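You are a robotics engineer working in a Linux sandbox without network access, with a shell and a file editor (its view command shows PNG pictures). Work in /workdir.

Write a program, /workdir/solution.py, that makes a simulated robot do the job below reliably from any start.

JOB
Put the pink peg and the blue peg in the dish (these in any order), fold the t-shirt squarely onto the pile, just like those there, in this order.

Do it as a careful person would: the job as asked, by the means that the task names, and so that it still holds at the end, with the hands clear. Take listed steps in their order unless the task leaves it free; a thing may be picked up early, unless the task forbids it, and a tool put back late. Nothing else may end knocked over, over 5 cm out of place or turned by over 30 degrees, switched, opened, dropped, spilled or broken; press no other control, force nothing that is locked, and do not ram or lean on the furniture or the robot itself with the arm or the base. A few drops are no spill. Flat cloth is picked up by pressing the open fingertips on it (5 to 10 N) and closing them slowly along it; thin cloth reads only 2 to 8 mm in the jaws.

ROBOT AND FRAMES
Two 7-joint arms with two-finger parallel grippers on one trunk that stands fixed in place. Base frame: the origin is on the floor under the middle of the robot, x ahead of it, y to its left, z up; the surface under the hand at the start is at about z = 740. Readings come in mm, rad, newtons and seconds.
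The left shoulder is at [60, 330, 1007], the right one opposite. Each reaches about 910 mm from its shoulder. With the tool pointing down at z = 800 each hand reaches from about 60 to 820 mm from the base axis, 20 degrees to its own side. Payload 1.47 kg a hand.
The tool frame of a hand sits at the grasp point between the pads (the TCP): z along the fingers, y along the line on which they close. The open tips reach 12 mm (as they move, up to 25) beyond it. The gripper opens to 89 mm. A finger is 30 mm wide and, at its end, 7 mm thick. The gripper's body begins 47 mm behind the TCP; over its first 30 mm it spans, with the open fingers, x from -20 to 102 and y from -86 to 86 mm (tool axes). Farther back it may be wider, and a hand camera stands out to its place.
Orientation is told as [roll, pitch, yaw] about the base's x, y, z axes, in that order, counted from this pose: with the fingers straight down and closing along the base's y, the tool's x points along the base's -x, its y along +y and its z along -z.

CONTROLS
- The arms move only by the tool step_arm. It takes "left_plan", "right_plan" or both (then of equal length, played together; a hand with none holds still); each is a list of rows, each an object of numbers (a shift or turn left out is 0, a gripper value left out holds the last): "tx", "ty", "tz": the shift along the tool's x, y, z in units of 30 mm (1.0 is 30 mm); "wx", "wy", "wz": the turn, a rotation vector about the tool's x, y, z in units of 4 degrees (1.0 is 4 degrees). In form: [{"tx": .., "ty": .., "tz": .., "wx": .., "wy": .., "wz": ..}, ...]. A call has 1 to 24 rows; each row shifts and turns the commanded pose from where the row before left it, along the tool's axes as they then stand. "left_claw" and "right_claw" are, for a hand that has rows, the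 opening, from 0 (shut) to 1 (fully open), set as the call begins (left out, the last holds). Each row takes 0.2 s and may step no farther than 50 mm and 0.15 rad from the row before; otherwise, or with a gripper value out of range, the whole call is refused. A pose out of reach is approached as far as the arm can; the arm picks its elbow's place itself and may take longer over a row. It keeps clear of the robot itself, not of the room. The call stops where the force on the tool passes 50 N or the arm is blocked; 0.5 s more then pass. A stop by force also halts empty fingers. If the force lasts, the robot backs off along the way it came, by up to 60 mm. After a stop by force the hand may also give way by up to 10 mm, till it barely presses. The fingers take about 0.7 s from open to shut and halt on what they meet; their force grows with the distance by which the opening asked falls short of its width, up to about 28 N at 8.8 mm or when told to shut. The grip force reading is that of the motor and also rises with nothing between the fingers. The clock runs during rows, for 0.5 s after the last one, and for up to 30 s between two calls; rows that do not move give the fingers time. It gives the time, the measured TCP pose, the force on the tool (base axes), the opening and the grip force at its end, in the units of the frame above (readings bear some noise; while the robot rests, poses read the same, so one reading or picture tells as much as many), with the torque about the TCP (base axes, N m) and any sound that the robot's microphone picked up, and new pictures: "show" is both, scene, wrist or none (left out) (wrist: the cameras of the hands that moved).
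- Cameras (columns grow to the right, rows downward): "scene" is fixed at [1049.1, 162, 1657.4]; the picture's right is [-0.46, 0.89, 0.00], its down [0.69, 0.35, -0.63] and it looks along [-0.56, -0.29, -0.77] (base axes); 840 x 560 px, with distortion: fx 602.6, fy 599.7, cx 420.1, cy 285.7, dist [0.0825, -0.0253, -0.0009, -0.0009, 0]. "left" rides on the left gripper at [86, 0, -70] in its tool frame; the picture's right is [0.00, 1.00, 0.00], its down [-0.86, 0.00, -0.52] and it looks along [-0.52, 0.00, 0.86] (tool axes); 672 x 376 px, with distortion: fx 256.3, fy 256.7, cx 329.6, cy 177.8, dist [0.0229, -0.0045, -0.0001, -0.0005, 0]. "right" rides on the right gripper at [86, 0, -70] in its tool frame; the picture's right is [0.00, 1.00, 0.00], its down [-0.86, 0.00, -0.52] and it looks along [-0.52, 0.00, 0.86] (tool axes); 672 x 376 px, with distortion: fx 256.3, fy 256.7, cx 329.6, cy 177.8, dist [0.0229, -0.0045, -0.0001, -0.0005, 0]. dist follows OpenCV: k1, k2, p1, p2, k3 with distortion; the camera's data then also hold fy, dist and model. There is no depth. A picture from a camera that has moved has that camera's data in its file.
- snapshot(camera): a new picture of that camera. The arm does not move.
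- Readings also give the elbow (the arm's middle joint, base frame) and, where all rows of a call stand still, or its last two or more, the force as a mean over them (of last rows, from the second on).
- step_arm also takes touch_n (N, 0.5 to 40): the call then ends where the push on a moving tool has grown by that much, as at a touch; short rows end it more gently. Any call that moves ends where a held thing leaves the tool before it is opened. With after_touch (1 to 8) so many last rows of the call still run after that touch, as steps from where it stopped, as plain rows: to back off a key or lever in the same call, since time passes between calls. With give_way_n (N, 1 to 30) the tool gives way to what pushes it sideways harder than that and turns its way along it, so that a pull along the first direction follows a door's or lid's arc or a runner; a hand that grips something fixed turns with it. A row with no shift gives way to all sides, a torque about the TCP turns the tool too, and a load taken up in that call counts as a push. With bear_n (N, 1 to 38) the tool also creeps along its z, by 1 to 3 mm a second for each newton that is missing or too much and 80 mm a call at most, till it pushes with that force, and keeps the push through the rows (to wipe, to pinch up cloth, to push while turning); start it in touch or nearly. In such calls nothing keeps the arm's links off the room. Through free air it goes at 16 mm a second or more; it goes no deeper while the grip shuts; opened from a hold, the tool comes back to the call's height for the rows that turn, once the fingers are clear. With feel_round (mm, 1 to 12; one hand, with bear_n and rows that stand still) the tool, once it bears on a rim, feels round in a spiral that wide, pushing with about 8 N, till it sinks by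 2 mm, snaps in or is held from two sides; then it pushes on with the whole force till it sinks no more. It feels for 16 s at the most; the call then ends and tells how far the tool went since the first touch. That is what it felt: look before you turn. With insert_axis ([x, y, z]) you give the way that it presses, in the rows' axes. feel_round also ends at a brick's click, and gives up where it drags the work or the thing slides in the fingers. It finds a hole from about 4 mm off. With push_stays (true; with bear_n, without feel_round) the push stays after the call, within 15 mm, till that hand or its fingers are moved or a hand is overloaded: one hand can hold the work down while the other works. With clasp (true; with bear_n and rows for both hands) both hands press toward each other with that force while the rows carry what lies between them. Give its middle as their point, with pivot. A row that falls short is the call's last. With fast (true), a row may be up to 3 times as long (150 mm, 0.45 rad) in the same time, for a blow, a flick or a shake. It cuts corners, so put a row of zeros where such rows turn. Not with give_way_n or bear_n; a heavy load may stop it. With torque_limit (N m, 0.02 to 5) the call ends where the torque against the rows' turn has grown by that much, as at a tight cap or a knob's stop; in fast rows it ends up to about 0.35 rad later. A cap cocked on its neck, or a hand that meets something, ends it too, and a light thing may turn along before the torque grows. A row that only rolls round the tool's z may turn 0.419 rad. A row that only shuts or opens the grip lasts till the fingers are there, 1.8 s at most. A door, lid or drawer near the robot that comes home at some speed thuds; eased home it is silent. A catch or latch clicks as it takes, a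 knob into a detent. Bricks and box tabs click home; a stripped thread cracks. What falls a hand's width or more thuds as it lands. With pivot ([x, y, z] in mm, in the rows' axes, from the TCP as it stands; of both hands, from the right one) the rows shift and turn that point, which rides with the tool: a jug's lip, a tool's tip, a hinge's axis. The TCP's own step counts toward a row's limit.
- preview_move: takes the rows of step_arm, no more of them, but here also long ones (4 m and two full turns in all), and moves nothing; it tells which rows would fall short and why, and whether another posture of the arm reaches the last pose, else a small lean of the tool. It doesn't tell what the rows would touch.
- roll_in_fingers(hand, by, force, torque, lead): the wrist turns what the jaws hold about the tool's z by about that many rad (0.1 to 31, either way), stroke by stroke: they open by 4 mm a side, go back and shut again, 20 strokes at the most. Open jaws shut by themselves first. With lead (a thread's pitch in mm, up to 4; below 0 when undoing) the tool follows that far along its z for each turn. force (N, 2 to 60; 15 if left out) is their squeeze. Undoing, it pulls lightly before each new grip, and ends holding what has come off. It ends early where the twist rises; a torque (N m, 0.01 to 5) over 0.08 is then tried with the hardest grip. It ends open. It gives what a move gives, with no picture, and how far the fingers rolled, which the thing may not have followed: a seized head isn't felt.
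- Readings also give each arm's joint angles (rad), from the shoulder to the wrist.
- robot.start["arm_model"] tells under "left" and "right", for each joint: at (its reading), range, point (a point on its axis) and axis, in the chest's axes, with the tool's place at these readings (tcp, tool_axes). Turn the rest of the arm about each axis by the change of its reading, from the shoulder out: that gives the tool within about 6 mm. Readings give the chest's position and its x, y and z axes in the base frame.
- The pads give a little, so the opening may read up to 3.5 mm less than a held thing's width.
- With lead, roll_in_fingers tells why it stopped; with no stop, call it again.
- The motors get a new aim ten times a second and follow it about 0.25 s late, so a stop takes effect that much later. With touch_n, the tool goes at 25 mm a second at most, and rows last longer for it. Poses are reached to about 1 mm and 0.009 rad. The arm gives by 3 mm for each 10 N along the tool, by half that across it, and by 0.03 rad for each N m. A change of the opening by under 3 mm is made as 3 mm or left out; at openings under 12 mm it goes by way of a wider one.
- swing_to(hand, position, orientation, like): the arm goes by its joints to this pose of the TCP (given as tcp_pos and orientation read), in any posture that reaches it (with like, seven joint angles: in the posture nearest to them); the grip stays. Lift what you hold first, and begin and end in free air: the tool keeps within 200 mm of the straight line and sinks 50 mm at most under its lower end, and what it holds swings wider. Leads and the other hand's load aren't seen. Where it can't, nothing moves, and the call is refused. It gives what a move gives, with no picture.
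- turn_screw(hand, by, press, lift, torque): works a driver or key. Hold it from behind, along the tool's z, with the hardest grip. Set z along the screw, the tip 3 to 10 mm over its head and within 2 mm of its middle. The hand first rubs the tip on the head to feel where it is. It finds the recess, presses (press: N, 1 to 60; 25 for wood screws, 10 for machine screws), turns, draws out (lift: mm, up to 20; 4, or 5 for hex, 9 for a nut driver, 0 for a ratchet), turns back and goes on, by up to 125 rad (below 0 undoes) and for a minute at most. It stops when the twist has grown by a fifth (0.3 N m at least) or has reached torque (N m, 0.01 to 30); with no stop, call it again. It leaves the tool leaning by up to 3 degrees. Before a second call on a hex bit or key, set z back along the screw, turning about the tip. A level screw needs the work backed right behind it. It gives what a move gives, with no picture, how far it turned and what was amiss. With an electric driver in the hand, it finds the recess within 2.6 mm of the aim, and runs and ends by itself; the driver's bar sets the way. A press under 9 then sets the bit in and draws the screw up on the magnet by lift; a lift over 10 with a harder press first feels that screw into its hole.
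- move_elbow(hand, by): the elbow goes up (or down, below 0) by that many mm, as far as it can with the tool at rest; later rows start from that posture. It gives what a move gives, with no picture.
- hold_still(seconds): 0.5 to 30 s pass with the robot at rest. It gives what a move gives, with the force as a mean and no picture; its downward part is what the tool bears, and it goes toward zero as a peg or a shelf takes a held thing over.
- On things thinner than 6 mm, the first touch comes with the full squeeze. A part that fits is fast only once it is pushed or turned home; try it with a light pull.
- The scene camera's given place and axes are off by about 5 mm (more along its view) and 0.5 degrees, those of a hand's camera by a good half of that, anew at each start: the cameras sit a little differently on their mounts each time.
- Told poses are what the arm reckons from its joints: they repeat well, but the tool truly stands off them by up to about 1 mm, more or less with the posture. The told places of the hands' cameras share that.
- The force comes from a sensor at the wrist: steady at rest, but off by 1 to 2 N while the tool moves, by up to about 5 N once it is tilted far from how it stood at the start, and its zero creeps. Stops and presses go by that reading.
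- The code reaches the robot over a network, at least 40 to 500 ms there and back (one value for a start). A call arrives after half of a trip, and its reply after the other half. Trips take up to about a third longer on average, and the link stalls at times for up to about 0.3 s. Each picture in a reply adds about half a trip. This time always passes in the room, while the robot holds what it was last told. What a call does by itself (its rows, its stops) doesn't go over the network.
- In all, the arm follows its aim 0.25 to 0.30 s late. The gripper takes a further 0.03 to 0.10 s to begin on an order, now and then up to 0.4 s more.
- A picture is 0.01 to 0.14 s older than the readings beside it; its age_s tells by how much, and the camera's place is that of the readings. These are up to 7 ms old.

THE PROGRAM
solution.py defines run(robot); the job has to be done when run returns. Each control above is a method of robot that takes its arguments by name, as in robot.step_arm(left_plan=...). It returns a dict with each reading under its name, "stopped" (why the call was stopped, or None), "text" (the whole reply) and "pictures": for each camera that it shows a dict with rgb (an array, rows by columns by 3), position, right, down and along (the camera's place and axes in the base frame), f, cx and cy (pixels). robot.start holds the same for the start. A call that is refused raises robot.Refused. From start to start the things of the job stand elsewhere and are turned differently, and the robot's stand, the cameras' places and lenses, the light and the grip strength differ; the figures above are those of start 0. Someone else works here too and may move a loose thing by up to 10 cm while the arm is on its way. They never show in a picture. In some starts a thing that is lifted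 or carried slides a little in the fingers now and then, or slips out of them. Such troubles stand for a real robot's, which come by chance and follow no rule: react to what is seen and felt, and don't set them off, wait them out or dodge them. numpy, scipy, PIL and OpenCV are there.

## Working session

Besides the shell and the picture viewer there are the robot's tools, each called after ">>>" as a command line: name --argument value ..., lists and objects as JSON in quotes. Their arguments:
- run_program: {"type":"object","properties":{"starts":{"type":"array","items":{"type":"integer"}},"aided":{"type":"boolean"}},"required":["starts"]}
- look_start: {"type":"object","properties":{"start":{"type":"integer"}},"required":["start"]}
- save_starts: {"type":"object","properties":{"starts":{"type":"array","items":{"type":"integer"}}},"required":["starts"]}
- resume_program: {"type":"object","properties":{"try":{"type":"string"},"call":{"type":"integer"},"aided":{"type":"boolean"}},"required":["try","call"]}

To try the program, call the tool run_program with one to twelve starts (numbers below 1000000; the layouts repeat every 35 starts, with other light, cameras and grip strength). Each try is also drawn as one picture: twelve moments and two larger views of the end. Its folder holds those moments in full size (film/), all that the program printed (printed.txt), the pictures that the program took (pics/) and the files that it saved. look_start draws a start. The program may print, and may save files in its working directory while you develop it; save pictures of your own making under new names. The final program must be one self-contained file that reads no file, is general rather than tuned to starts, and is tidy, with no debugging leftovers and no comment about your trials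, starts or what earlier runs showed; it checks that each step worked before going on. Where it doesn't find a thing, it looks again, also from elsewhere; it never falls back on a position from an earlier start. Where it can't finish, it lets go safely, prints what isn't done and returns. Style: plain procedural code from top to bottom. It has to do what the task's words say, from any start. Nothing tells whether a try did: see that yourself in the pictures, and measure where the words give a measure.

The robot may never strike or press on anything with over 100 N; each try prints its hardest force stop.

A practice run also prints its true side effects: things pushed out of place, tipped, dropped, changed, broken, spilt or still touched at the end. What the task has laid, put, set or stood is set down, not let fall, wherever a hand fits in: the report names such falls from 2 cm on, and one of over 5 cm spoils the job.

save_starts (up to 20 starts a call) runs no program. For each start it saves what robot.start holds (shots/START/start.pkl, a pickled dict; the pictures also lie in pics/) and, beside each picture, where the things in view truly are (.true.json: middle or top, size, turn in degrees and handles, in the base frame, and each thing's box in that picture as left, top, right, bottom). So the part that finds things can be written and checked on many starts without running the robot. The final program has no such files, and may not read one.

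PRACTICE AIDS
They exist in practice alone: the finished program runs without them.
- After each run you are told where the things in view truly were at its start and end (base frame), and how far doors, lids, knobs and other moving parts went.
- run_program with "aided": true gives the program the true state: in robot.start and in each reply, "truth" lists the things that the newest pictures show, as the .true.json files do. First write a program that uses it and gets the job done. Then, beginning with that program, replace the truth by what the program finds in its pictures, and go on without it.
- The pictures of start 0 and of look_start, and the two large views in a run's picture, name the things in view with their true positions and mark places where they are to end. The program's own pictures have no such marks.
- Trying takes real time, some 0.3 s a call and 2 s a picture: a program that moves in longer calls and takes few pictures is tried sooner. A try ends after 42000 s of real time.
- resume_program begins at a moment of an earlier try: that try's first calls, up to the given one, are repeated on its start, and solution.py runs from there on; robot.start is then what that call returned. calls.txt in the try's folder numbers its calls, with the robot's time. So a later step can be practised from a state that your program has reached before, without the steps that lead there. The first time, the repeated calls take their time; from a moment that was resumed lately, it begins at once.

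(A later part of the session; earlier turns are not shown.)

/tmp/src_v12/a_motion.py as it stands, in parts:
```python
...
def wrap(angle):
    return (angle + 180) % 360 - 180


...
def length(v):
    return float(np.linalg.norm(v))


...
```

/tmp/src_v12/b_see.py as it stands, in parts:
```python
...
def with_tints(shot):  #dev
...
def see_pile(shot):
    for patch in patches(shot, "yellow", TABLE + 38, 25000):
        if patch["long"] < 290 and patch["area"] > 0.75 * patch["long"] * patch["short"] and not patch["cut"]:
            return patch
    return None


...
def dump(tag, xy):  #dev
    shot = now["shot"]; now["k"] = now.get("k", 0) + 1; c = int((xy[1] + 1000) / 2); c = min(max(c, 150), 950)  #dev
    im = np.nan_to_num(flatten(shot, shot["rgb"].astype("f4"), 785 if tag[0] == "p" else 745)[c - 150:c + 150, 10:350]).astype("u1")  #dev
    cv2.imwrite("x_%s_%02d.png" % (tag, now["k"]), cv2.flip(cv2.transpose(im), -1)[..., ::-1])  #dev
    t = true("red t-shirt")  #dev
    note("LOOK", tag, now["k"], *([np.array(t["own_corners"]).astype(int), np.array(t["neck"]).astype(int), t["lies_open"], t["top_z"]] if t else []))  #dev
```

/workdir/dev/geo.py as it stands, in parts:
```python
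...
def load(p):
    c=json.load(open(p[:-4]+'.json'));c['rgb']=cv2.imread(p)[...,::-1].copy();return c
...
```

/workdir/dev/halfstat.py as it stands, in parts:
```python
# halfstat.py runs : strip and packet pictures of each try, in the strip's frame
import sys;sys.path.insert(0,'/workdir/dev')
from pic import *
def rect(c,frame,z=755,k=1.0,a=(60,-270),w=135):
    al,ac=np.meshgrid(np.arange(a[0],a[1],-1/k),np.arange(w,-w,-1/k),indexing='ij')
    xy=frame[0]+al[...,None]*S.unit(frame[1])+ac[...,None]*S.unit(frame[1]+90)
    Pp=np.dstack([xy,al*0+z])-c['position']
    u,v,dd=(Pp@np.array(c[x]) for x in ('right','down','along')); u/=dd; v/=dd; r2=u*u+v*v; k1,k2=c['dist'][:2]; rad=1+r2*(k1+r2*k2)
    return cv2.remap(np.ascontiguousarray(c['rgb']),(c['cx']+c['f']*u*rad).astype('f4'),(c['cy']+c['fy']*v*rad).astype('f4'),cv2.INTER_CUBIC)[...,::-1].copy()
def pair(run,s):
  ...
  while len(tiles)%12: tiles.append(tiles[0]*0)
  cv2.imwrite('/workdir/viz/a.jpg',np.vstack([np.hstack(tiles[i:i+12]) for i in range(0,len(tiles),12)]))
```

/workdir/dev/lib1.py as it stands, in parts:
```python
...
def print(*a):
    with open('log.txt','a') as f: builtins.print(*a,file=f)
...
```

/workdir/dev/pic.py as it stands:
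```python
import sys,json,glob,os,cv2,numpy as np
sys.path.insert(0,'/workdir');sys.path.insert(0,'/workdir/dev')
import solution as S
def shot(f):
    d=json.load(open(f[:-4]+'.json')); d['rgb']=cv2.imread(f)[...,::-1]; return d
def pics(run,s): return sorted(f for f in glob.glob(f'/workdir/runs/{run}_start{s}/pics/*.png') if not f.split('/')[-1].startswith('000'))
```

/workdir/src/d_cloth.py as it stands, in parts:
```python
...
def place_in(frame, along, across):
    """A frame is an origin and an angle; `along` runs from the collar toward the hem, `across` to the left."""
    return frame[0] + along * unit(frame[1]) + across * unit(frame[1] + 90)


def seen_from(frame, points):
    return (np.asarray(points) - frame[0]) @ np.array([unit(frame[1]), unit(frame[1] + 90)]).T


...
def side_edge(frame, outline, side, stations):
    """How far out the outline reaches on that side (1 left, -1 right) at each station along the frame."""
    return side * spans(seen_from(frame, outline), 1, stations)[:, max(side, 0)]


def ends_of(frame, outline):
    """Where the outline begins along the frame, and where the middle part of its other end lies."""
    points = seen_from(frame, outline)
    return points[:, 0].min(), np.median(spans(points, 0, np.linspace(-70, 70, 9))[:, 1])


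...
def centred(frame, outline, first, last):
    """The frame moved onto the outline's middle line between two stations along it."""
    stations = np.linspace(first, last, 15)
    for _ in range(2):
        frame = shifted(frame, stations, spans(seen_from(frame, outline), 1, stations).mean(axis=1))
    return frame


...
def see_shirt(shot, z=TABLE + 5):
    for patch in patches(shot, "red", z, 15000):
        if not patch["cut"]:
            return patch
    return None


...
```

View /workdir/viz/b.jpg

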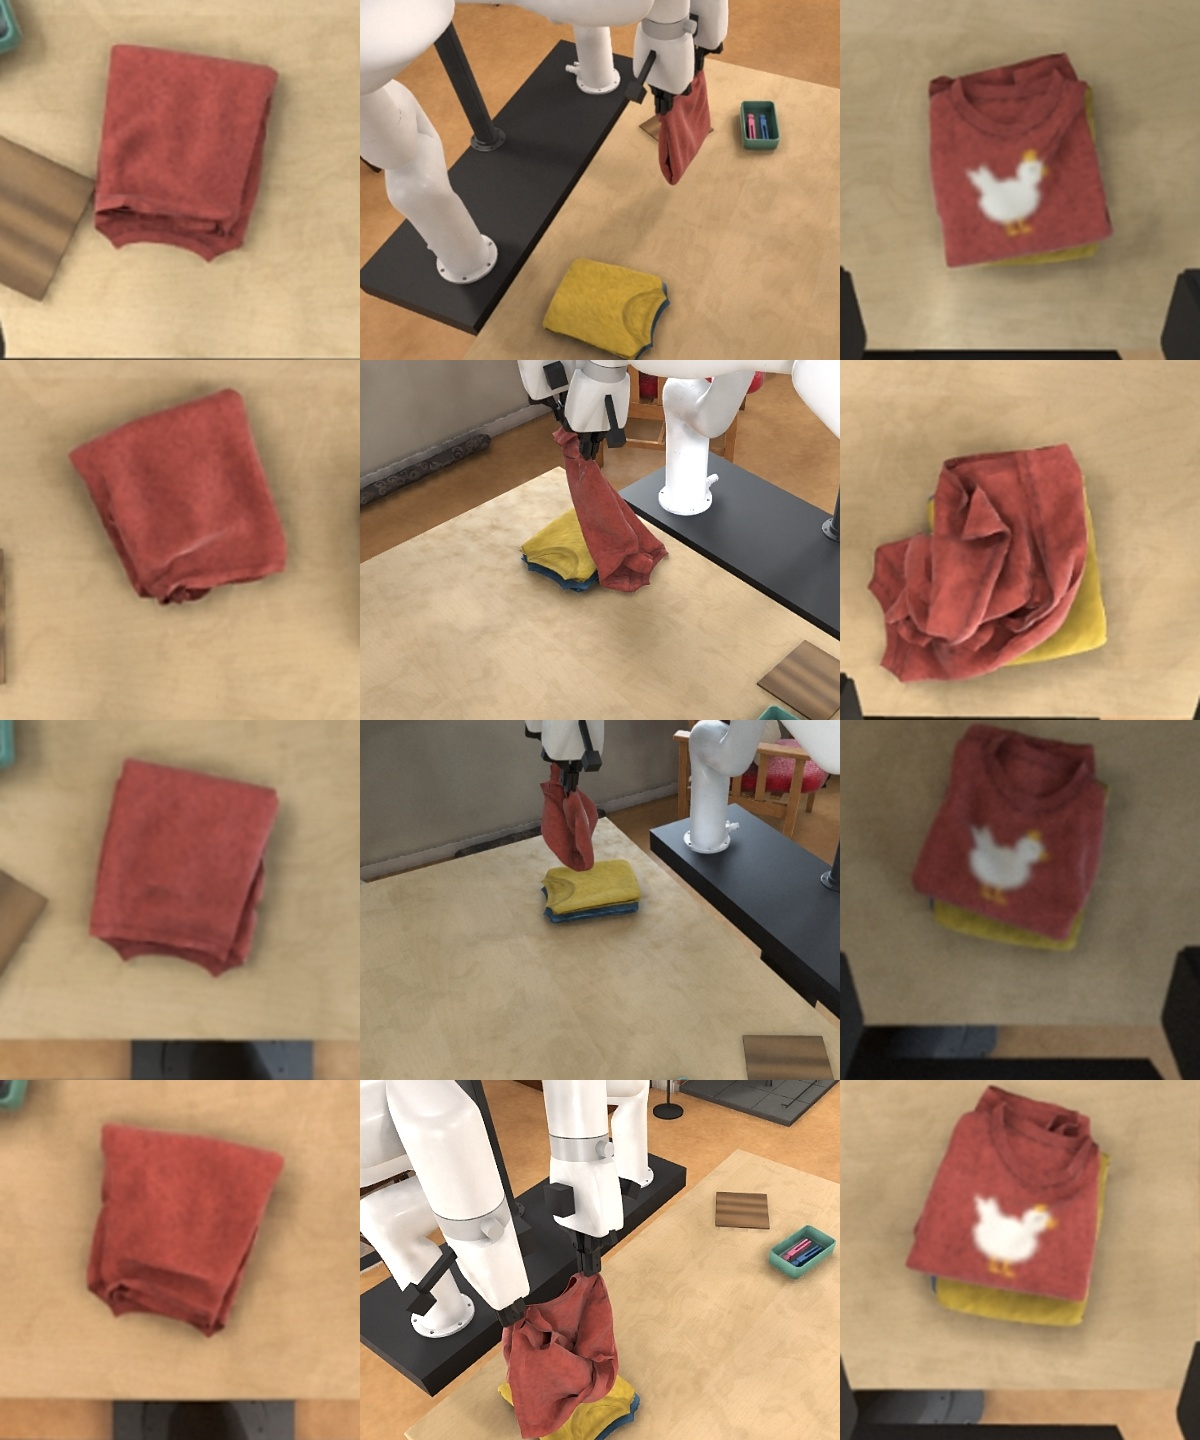

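```bash
cd /workdir
cat > dev/ds.py <<'EOF'
# ds.py runs : dataset of strip, packet and first landing for each try
import sys,pickle;sys.path.insert(0,'/workdir/dev')
from halfstat import *
os.chdir('/tmp')
def landing(run,s):
    pile=None
    for f in pics(run,s)[15:]:
        c=S.with_tints(shot(f))
        if c['position'][2]<1100 or 'scene' in f: continue
        q=S.see_pile(c)
        if q is not None and np.hypot(*(q['middle']-np.array(c['position'][:2])))<150 and c['position'][2]<1270: pile=q['middle'],S.wrap(2*q['axis'])/2
        p=S.see_shirt(c,S.PILE_TOP+10)
        if pile and p and S.length(p['middle']-pile[0])<60: return c,p,pile
def bulges(frame,outline):
    points,out=S.seen_from(frame,outline),[]
    for side in (1,-1):
        al=points[side*points[:,1]>30,0]; st=np.linspace(al.min()+15,al.max()-26,40)
        e=S.side_edge(frame,outline,side,st); out.append((e-np.linspace(np.median(e[:5]),e[-1],40)).max())
    return out
if __name__=='__main__':
  D=pickle.load(open('/tmp/ds.pkl','rb')) if os.path.exists('/tmp/ds.pkl') else {}
  for run in sys.argv[1:]:
    for d in sorted(glob.glob(f'/workdir/runs/{run}_start*')):
        s=d.split('start')[-1]; r=pair(run,s); l=landing(run,s)
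        if not r or not l: continue
        (c0,p0),(c1,p1)=r
        fr=S.centred((p0['middle'],S.wrap(2*p0['axis'])/2),p0['outline'],-170,20); collar,hem=S.ends_of(fr,p0['outline'])
        fr=S.place_in(fr,collar+220,0),fr[1]; hem-=collar+220
        D[s]=dict(run=run,fr=fr,hem=hem,strip=p0['outline'],packet=p1['outline'],land=l[1]['outline'],pile=l[2],bulge=bulges(l[2],l[1]['outline']),
                  im0=rect(c0,fr,z=748,a=(250,-235),w=125),im1=rect(c1,fr,a=(60,-250),w=125),im2=rect(l[0],l[2],z=792,a=(140,-140),w=125))
  pickle.dump(D,open('/tmp/ds.pkl','wb')); print(len(D))
EOF
python dev/ds.py 020 027 031 032 061
cat > /tmp/v1.py <<'EOF'
import sys,pickle;sys.path.insert(0,'/workdir/dev')
from pic import *
D=pickle.load(open('/tmp/ds.pkl','rb')); rows=[]
for s,d in D.items():
    for k,side in enumerate((1,-1)):
        e=S.side_edge(d['fr'],d['strip'],side,[-160,-100,-50,0,50,100,150,d['hem']-15])
        o=S.side_edge(d['fr'],d['strip'],-side,[-160,-100,-50,0,50,100,150,d['hem']-15])
        rows.append((d['bulge'][k],s,side,e,o,d['hem']))
rows.sort(key=lambda r:-r[0])
X=np.array([[*r[3],*r[4],r[5],r[2]] for r in rows]); y=np.array([r[0] for r in rows])
print(np.round([np.corrcoef(X[:,i],y)[0,1] for i in range(X.shape[1])],2))
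for r in rows[:24]: print('%3.0f'%r[0],r[1],'%2d'%r[2],r[3].astype(int),r[4].astype(int),int(r[5]))
print(X[:22].mean(0).round(),X[22:].mean(0).round(),X.std(0).round(),sep='\n')
def tile(r):
    im=D[r[1]]['im0']; im=(im[:,::-1] if r[2]>0 else im).copy()
    g=im.astype('f4'); g=g*(110/np.median(g[100:300,90:160,2]))*1.6; im=np.clip(g,0,255).astype('u1')
    cv2.line(im,(171,245),(171,255),(255,255,255),1); cv2.putText(im,'%s %s %.0f'%(r[1],'LR'[r[2]<0],r[0]),(2,14),0,.55,(0,0,0),1); return im[:, 60:]  if 0 else im
T=[tile(r) for r in rows[:16]]+[tile(r) for r in rows[-8:]]
cv2.imwrite('/workdir/viz/a.jpg',np.vstack([np.hstack(T[i:i+8]) for i in range(0,24,8)]))
EOF
rm -f viz/a.jpg; python /tmp/v1.py
```

```text
59
[-0.17 -0.08  0.1   0.1  -0.03 -0.04 -0.02  0.04 -0.17 -0.07  0.05  0.21
  0.19  0.16  0.19  0.2   0.02 -0.08]
 41 1433 -1 [86 88 89 89 87 87 83 77] [ 87  87  87  91  92  93  99 103] 218
 33 1392 -1 [86 87 86 84 83 81 74 71] [ 87  84  86  87  88  94  99 102] 220
 32 1231 -1 [ 90  91  92  94  96  98 100 101] [90 92 93 92 94 95 95 92] 218
 28 1309 -1 [84 88 89 89 87 81 76 70] [87 87 88 90 91 94 94 92] 215
 27 1105 -1 [91 90 86 85 81 85 88 86] [92 89 87 86 86 86 83 79] 216
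 26 1254  1 [ 89  88  87  90  92  96 100 101] [88 88 88 90 90 90 87 84] 221
 26 1244  1 [89 90 88 89 88 89 87 84] [88 90 89 90 86 79 78 76] 218
 26 1424 -1 [91 92 91 89 87 84 81 78] [92 92 88 89 92 95 95 93] 221
 23 1376  1 [91 89 89 88 88 92 92 88] [87 91 89 87 85 83 81 73] 219
 22 1231  1 [90 92 93 92 94 95 95 92] [ 90  91  92  94  96  98 100 101] 218
 22 1303 -1 [89 90 90 90 87 85 85 81] [89 90 90 90 90 90 89 84] 213
 21 1244 -1 [88 90 89 90 86 79 78 76] [89 90 88 89 88 89 87 84] 218
 20 1239  1 [92 96 96 92 82 79 78 78] [93 95 95 93 90 88 84 78] 218
 20 1259 -1 [88 90 91 90 89 85 83 81] [89 91 91 91 90 89 89 87] 215
 20 1326 -1 [88 94 92 88 85 84 78 70] [94 91 90 90 89 91 90 86] 216
 19 1092  1 [93 92 90 90 91 88 87 83] [90 95 89 90 88 88 90 90] 219
 18 1300  1 [89 86 86 87 91 95 97 99] [89 88 87 85 83 81 77 71] 216
 18 1321  1 [92 84 86 87 88 89 87 84] [87 88 87 86 87 87 85 79] 223
 18 1427  1 [86 87 85 88 87 89 90 93] [87 88 87 88 88 89 89 90] 221
 16 1136  1 [91 89 88 89 89 91 89 85] [89 89 88 89 86 87 85 82] 218
 15 1419 -1 [91 90 90 88 85 82 76 69] [93 90 89 89 89 90 89 86] 209
 12 1393  1 [91 90 88 89 89 92 94 95] [90 91 89 88 88 85 83 81] 214
 12 1380  1 [91 90 88 89 91 93 93 91] [90 90 90 90 87 87 83 75] 222
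 11 1405 -1 [92 92 91 88 86 83 78 73] [91 91 90 91 91 92 93 90] 217
[ 90.  90.  90.  90.  88.  88.  87.  84.  90.  90.  89.  90.  89.  90.
  89.  87. 218.   0.]
[ 90.  91.  89.  89.  89.  89.  87.  84.  90.  91.  89.  89.  89.  88.
  87.  83. 218.   0.]
[2. 2. 2. 2. 3. 4. 7. 9. 2. 2. 2. 2. 3. 4. 7. 9. 3. 1.]
```

View /workdir/viz/a.jpg

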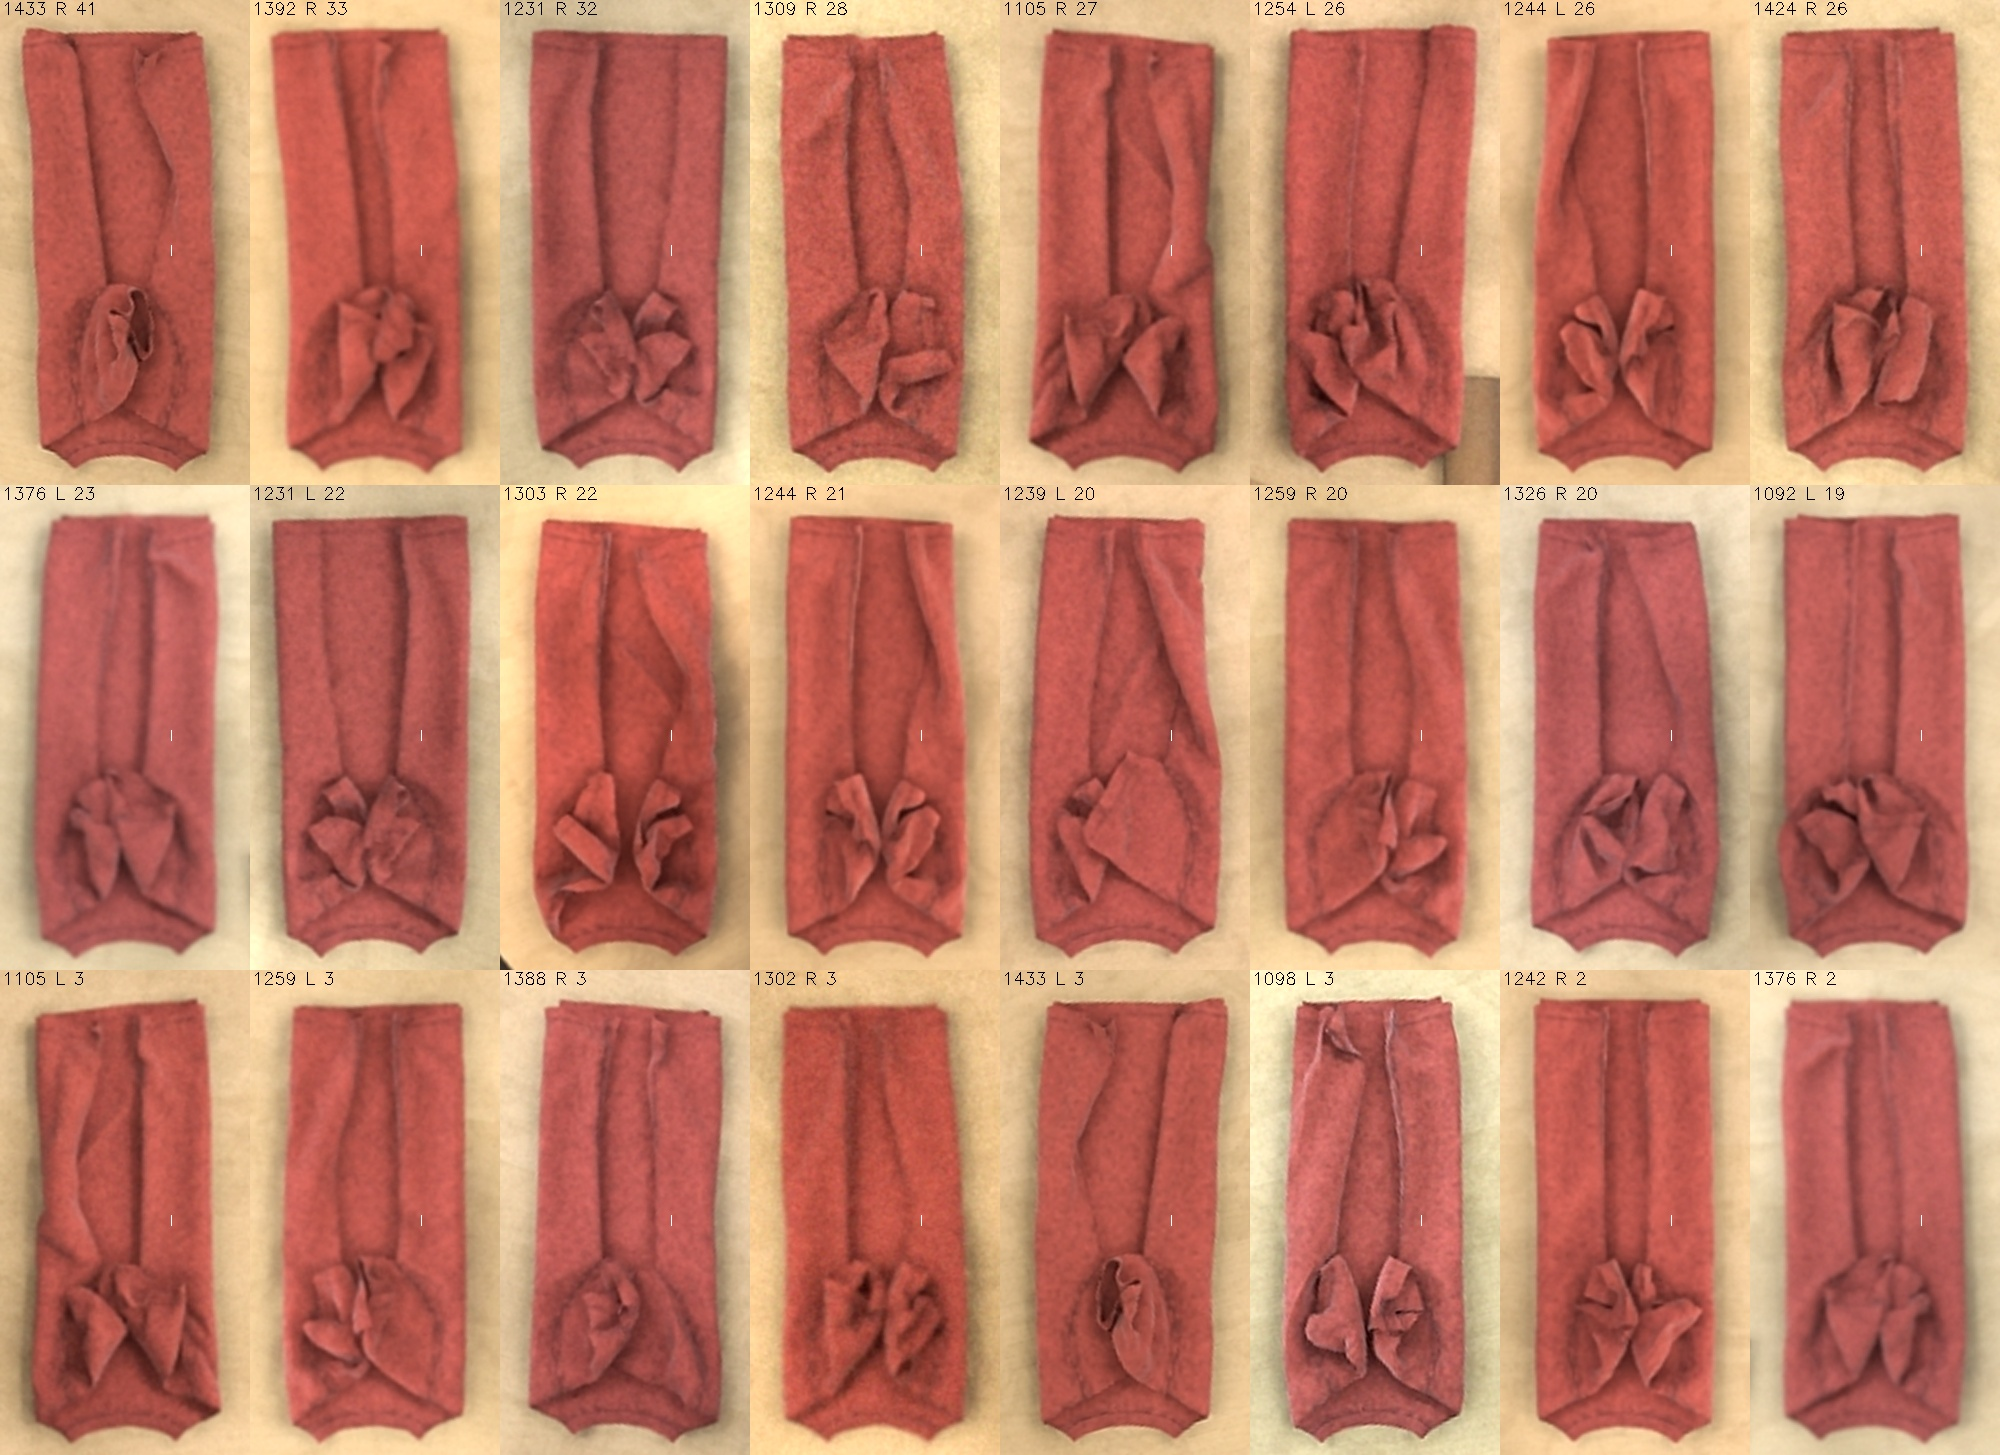

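```bash
cd /workdir && cat > /tmp/v2.py <<'EOF'
import sys,pickle;sys.path.insert(0,'/workdir/dev')
from pic import *
from scipy.ndimage import gaussian_filter
D=pickle.load(open('/tmp/ds.pkl','rb')); rows=[]
def trace(im):
    # im: rows along 250..-235, columns across 125..-125; side on the right
    g=np.log(im[...,2].astype('f4')+5)
    s=gaussian_filter(g,(4,1.5)); 
    score=np.roll(s,-6,1)*0.7+np.roll(s,7,1)*0.3-s      # dark line with the bright panel just outside it
    r0,r1=45,270; c0,c1=125-5,125+72
    sc=score[r0:r1:5,c0:c1]; acc=sc.copy(); back=np.zeros(sc.shape,int); n=sc.shape[1]; ix=np.arange(n)
    for i in range(1,len(sc)):
        m=acc[i-1][None]-0.004*(ix[:,None]-ix[None])**2; back[i]=m.argmax(1); acc[i]+=m.max(1)
    p=[acc[-1].argmax()]
    for i in range(len(sc)-1,0,-1): p.append(back[i][p[-1]])
    return 250-np.arange(r0,r1,5),np.array(p[::-1])+c0-125+3
for s,d in D.items():
    for k,side in enumerate((1,-1)):
        im=(d['im0'][:,::-1] if side>0 else d['im0']).copy(); al,e=trace(im)
        rows.append((d['bulge'][k],s,side,np.interp([-15,0,30,60,100,150,200],al[::-1],e[::-1]),im,al,e))
rows.sort(key=lambda r:-r[0])
X=np.array([r[3] for r in rows]); y=np.array([r[0] for r in rows])
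print(np.round([np.corrcoef(X[:,i],y)[0,1] for i in range(X.shape[1])],2)); print(X[:21].mean(0).round(),X[21:].mean(0).round(),X.std(0).round(),sep='\n')
for i,n in ((1,'0'),(3,'60'),(4,'100'),(5,'150')):
    for lo,hi in ((-9,18),(18,24),(24,30),(30,38),(38,99)):
        m=(X[:,i]>=lo)&(X[:,i]<hi); print(n,lo,hi,m.sum(),'mean %.1f'%y[m].mean(),'>=15: %d'%(y[m]>=15).sum())
pickle.dump([(r[:4]) for r in rows],open('/tmp/edges.pkl','wb'))
def tile(r):
    im=r[4].astype('f4'); im=np.clip(im*(176/np.median(im[100:300,90:160,2])),0,255).astype('u1')
    for a,e in zip(r[5][::3],r[6][::3]): cv2.circle(im,(int(125+e),int(250-a)),1,(255,255,255),-1)
    im=im[20:330,105:240].copy(); cv2.putText(im,'%s %s %.0f'%(r[1],'LR'[r[2]<0],r[0]),(2,10),0,.45,(0,0,0),1); return cv2.resize(im,None,fx=.72,fy=.72,interpolation=cv2.INTER_AREA)
T=[tile(r) for r in rows]; T+=[T[0]*0]*(-len(T)%20)
cv2.imwrite('/workdir/viz/a.jpg',np.vstack([np.hstack(T[i:i+20]) for i in range(0,len(T),20)]))
EOF
rm -f viz/a.jpg; python /tmp/v2.py
```

```text
[0.21 0.23 0.31 0.4  0.35 0.12 0.14]
[32. 33. 36. 36. 33. 26. 25.]
[25. 26. 27. 26. 25. 22. 22.]
[10. 10. 10.  9.  8. 10. 11.]
0 -9 18 10 mean 6.1 >=15: 0
0 18 24 37 mean 9.6 >=15: 8
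0 24 30 29 mean 8.1 >=15: 2
0 30 38 31 mean 9.9 >=15: 5
0 38 99 11 mean 15.8 >=15: 6
60 -9 18 9 mean 8.9 >=15: 1
60 18 24 23 mean 7.6 >=15: 1
60 24 30 48 mean 8.2 >=15: 7
60 30 38 24 mean 9.6 >=15: 3
60 38 99 14 mean 17.8 >=15: 9
100 -9 18 13 mean 8.2 >=15: 1
100 18 24 29 mean 7.8 >=15: 2
100 24 30 45 mean 8.6 >=15: 6
100 30 38 20 mean 10.1 >=15: 5
100 38 99 11 mean 19.2 >=15: 7
150 -9 18 31 mean 11.8 >=15: 7
150 18 24 40 mean 6.9 >=15: 3
150 24 30 21 mean 9.6 >=15: 4
150 30 38 15 mean 10.0 >=15: 4
150 38 99 11 mean 12.7 >=15: 3
```

View /workdir/viz/a.jpg

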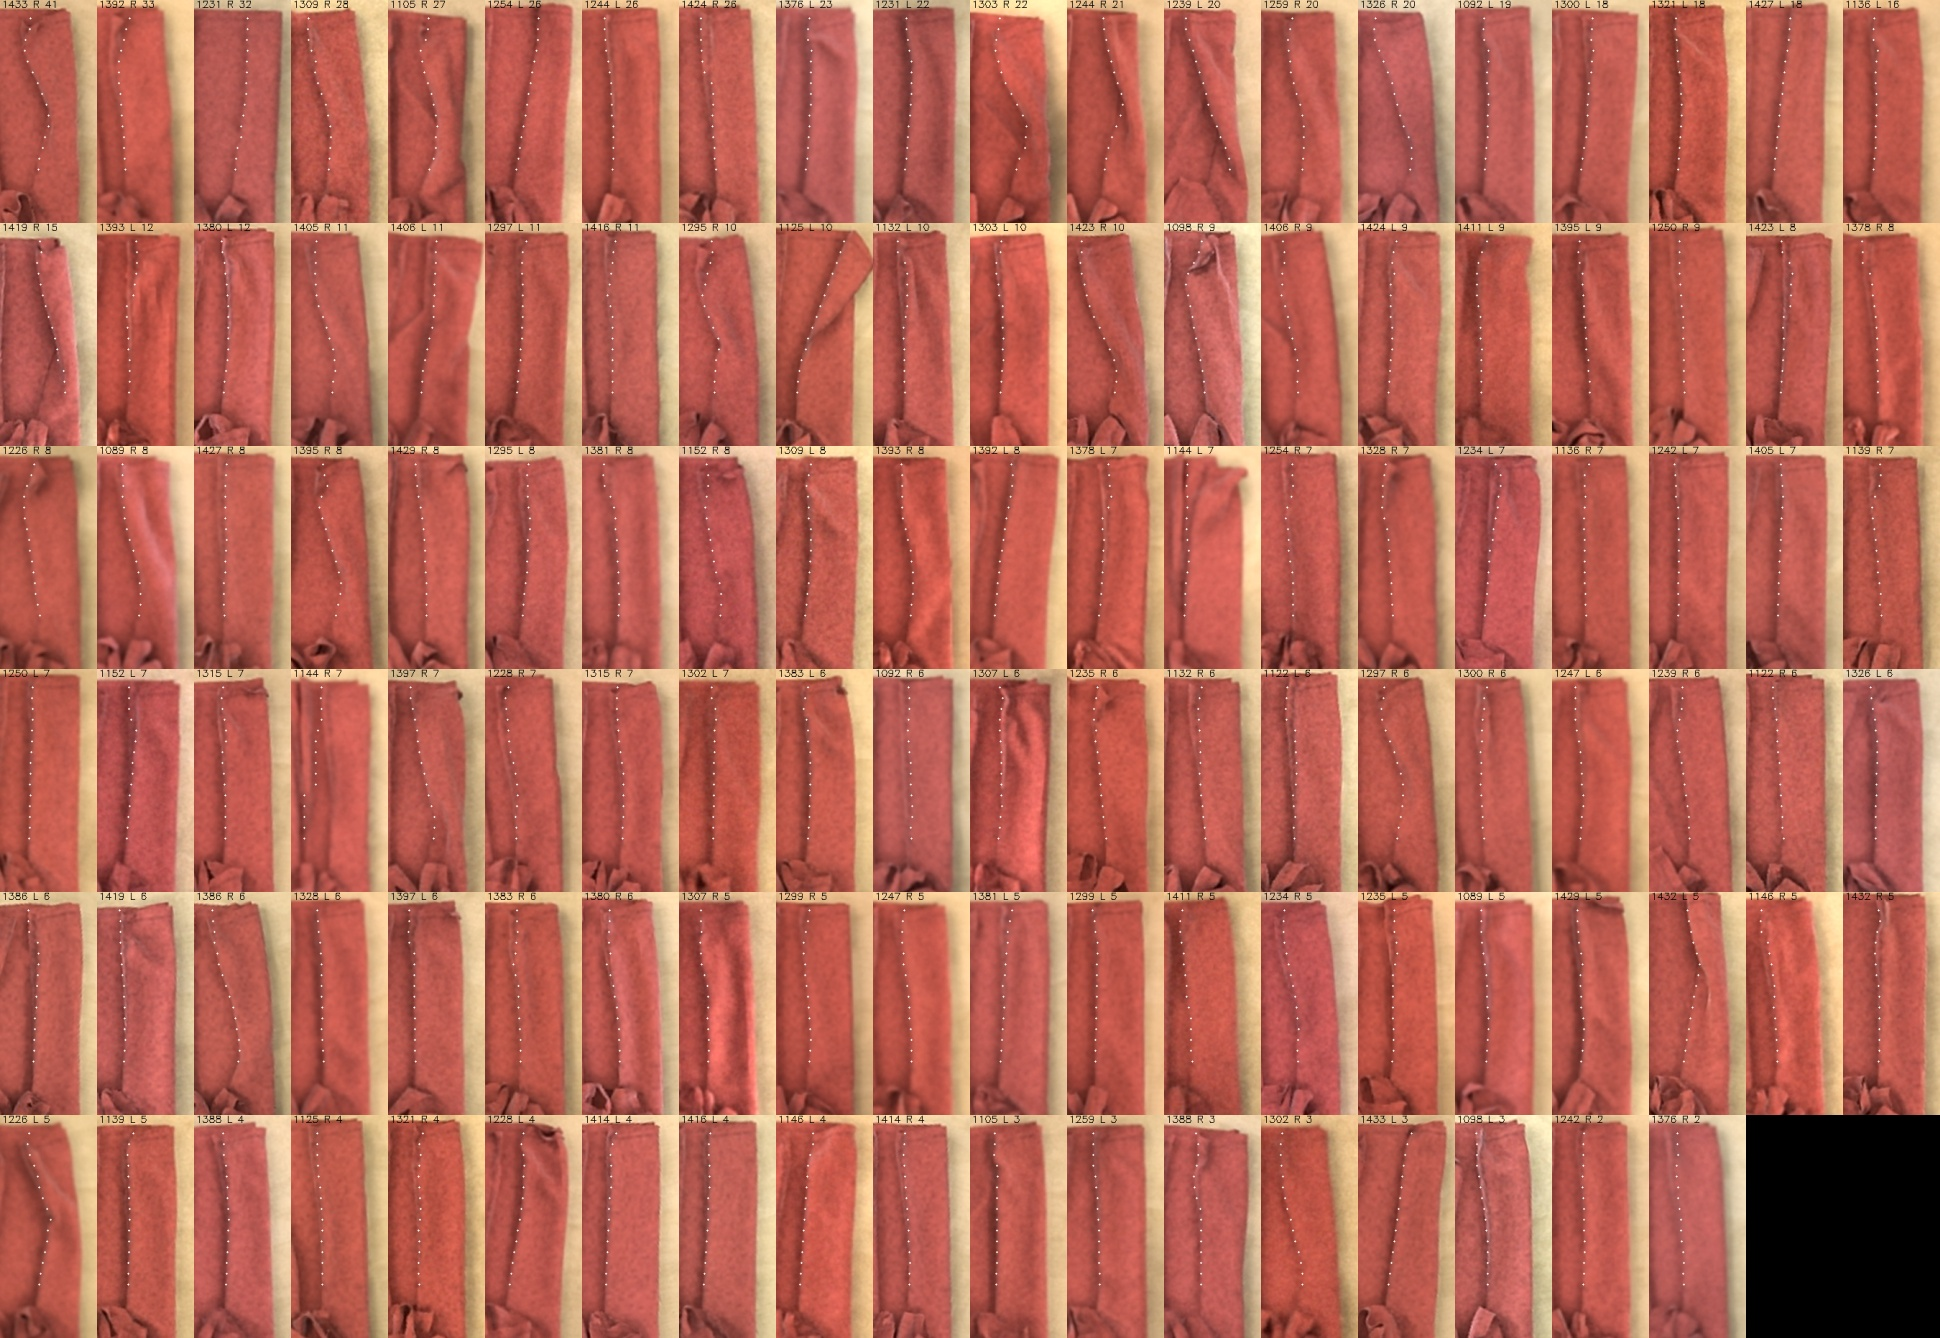

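```bash
cd /workdir && cat > /tmp/v3.py <<'EOF'
import sys,pickle;sys.path.insert(0,'/workdir/dev')
from halfstat import *
D=pickle.load(open('/tmp/ds.pkl','rb')); E=pickle.load(open('/tmp/edges.pkl','rb'))
E=[e for e in E if e[2]==-1]; E.sort(key=lambda e:-e[3][2:5].mean())
def seq(s):
    d=D[s]; out=[]
    for f in pics(d['run'],s)[12:]:
        c=S.with_tints(shot(f))
        if c['position'][2]<1200 or 'scene' in f: continue
        p=S.see_shirt(c)
        if p is None or np.hypot(*(p['middle']-np.array(c['position'][:2])))>260: continue
        if p['long']>400 and np.ptp(S.seen_from(d['fr'],p['outline'])[:,0])>405: out.append(c)
    return out
def tile(c,d,t):
    im=rect(c,d['fr'],z=748,a=(250,-235),w=230,k=.62)[:,125:].astype('f4'); im=np.clip(im*(176/np.median(im[60:200,5:30,2])),0,255).astype('u1')
    cv2.putText(im,t,(2,10),0,.4,(0,0,0),1); return im
sel=E[int(sys.argv[1]):int(sys.argv[2])]; T=[]
for e in sel:
    q=seq(e[1]); T+= [tile(c,D[e[1]],'%s e%d'%(e[1],e[3][2:5].mean())) for c in q[:3]]
T+=[T[0]*0]*(-len(T)%12)
cv2.imwrite('/workdir/viz/a.jpg',np.vstack([np.hstack(T[i:i+12]) for i in range(0,len(T),12)]))
EOF
rm -f viz/a.jpg; python /tmp/v3.py 0 20; cp viz/a.jpg viz/b.jpg;  python /tmp/v3.py 30 50
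```

```text
(no output)
```

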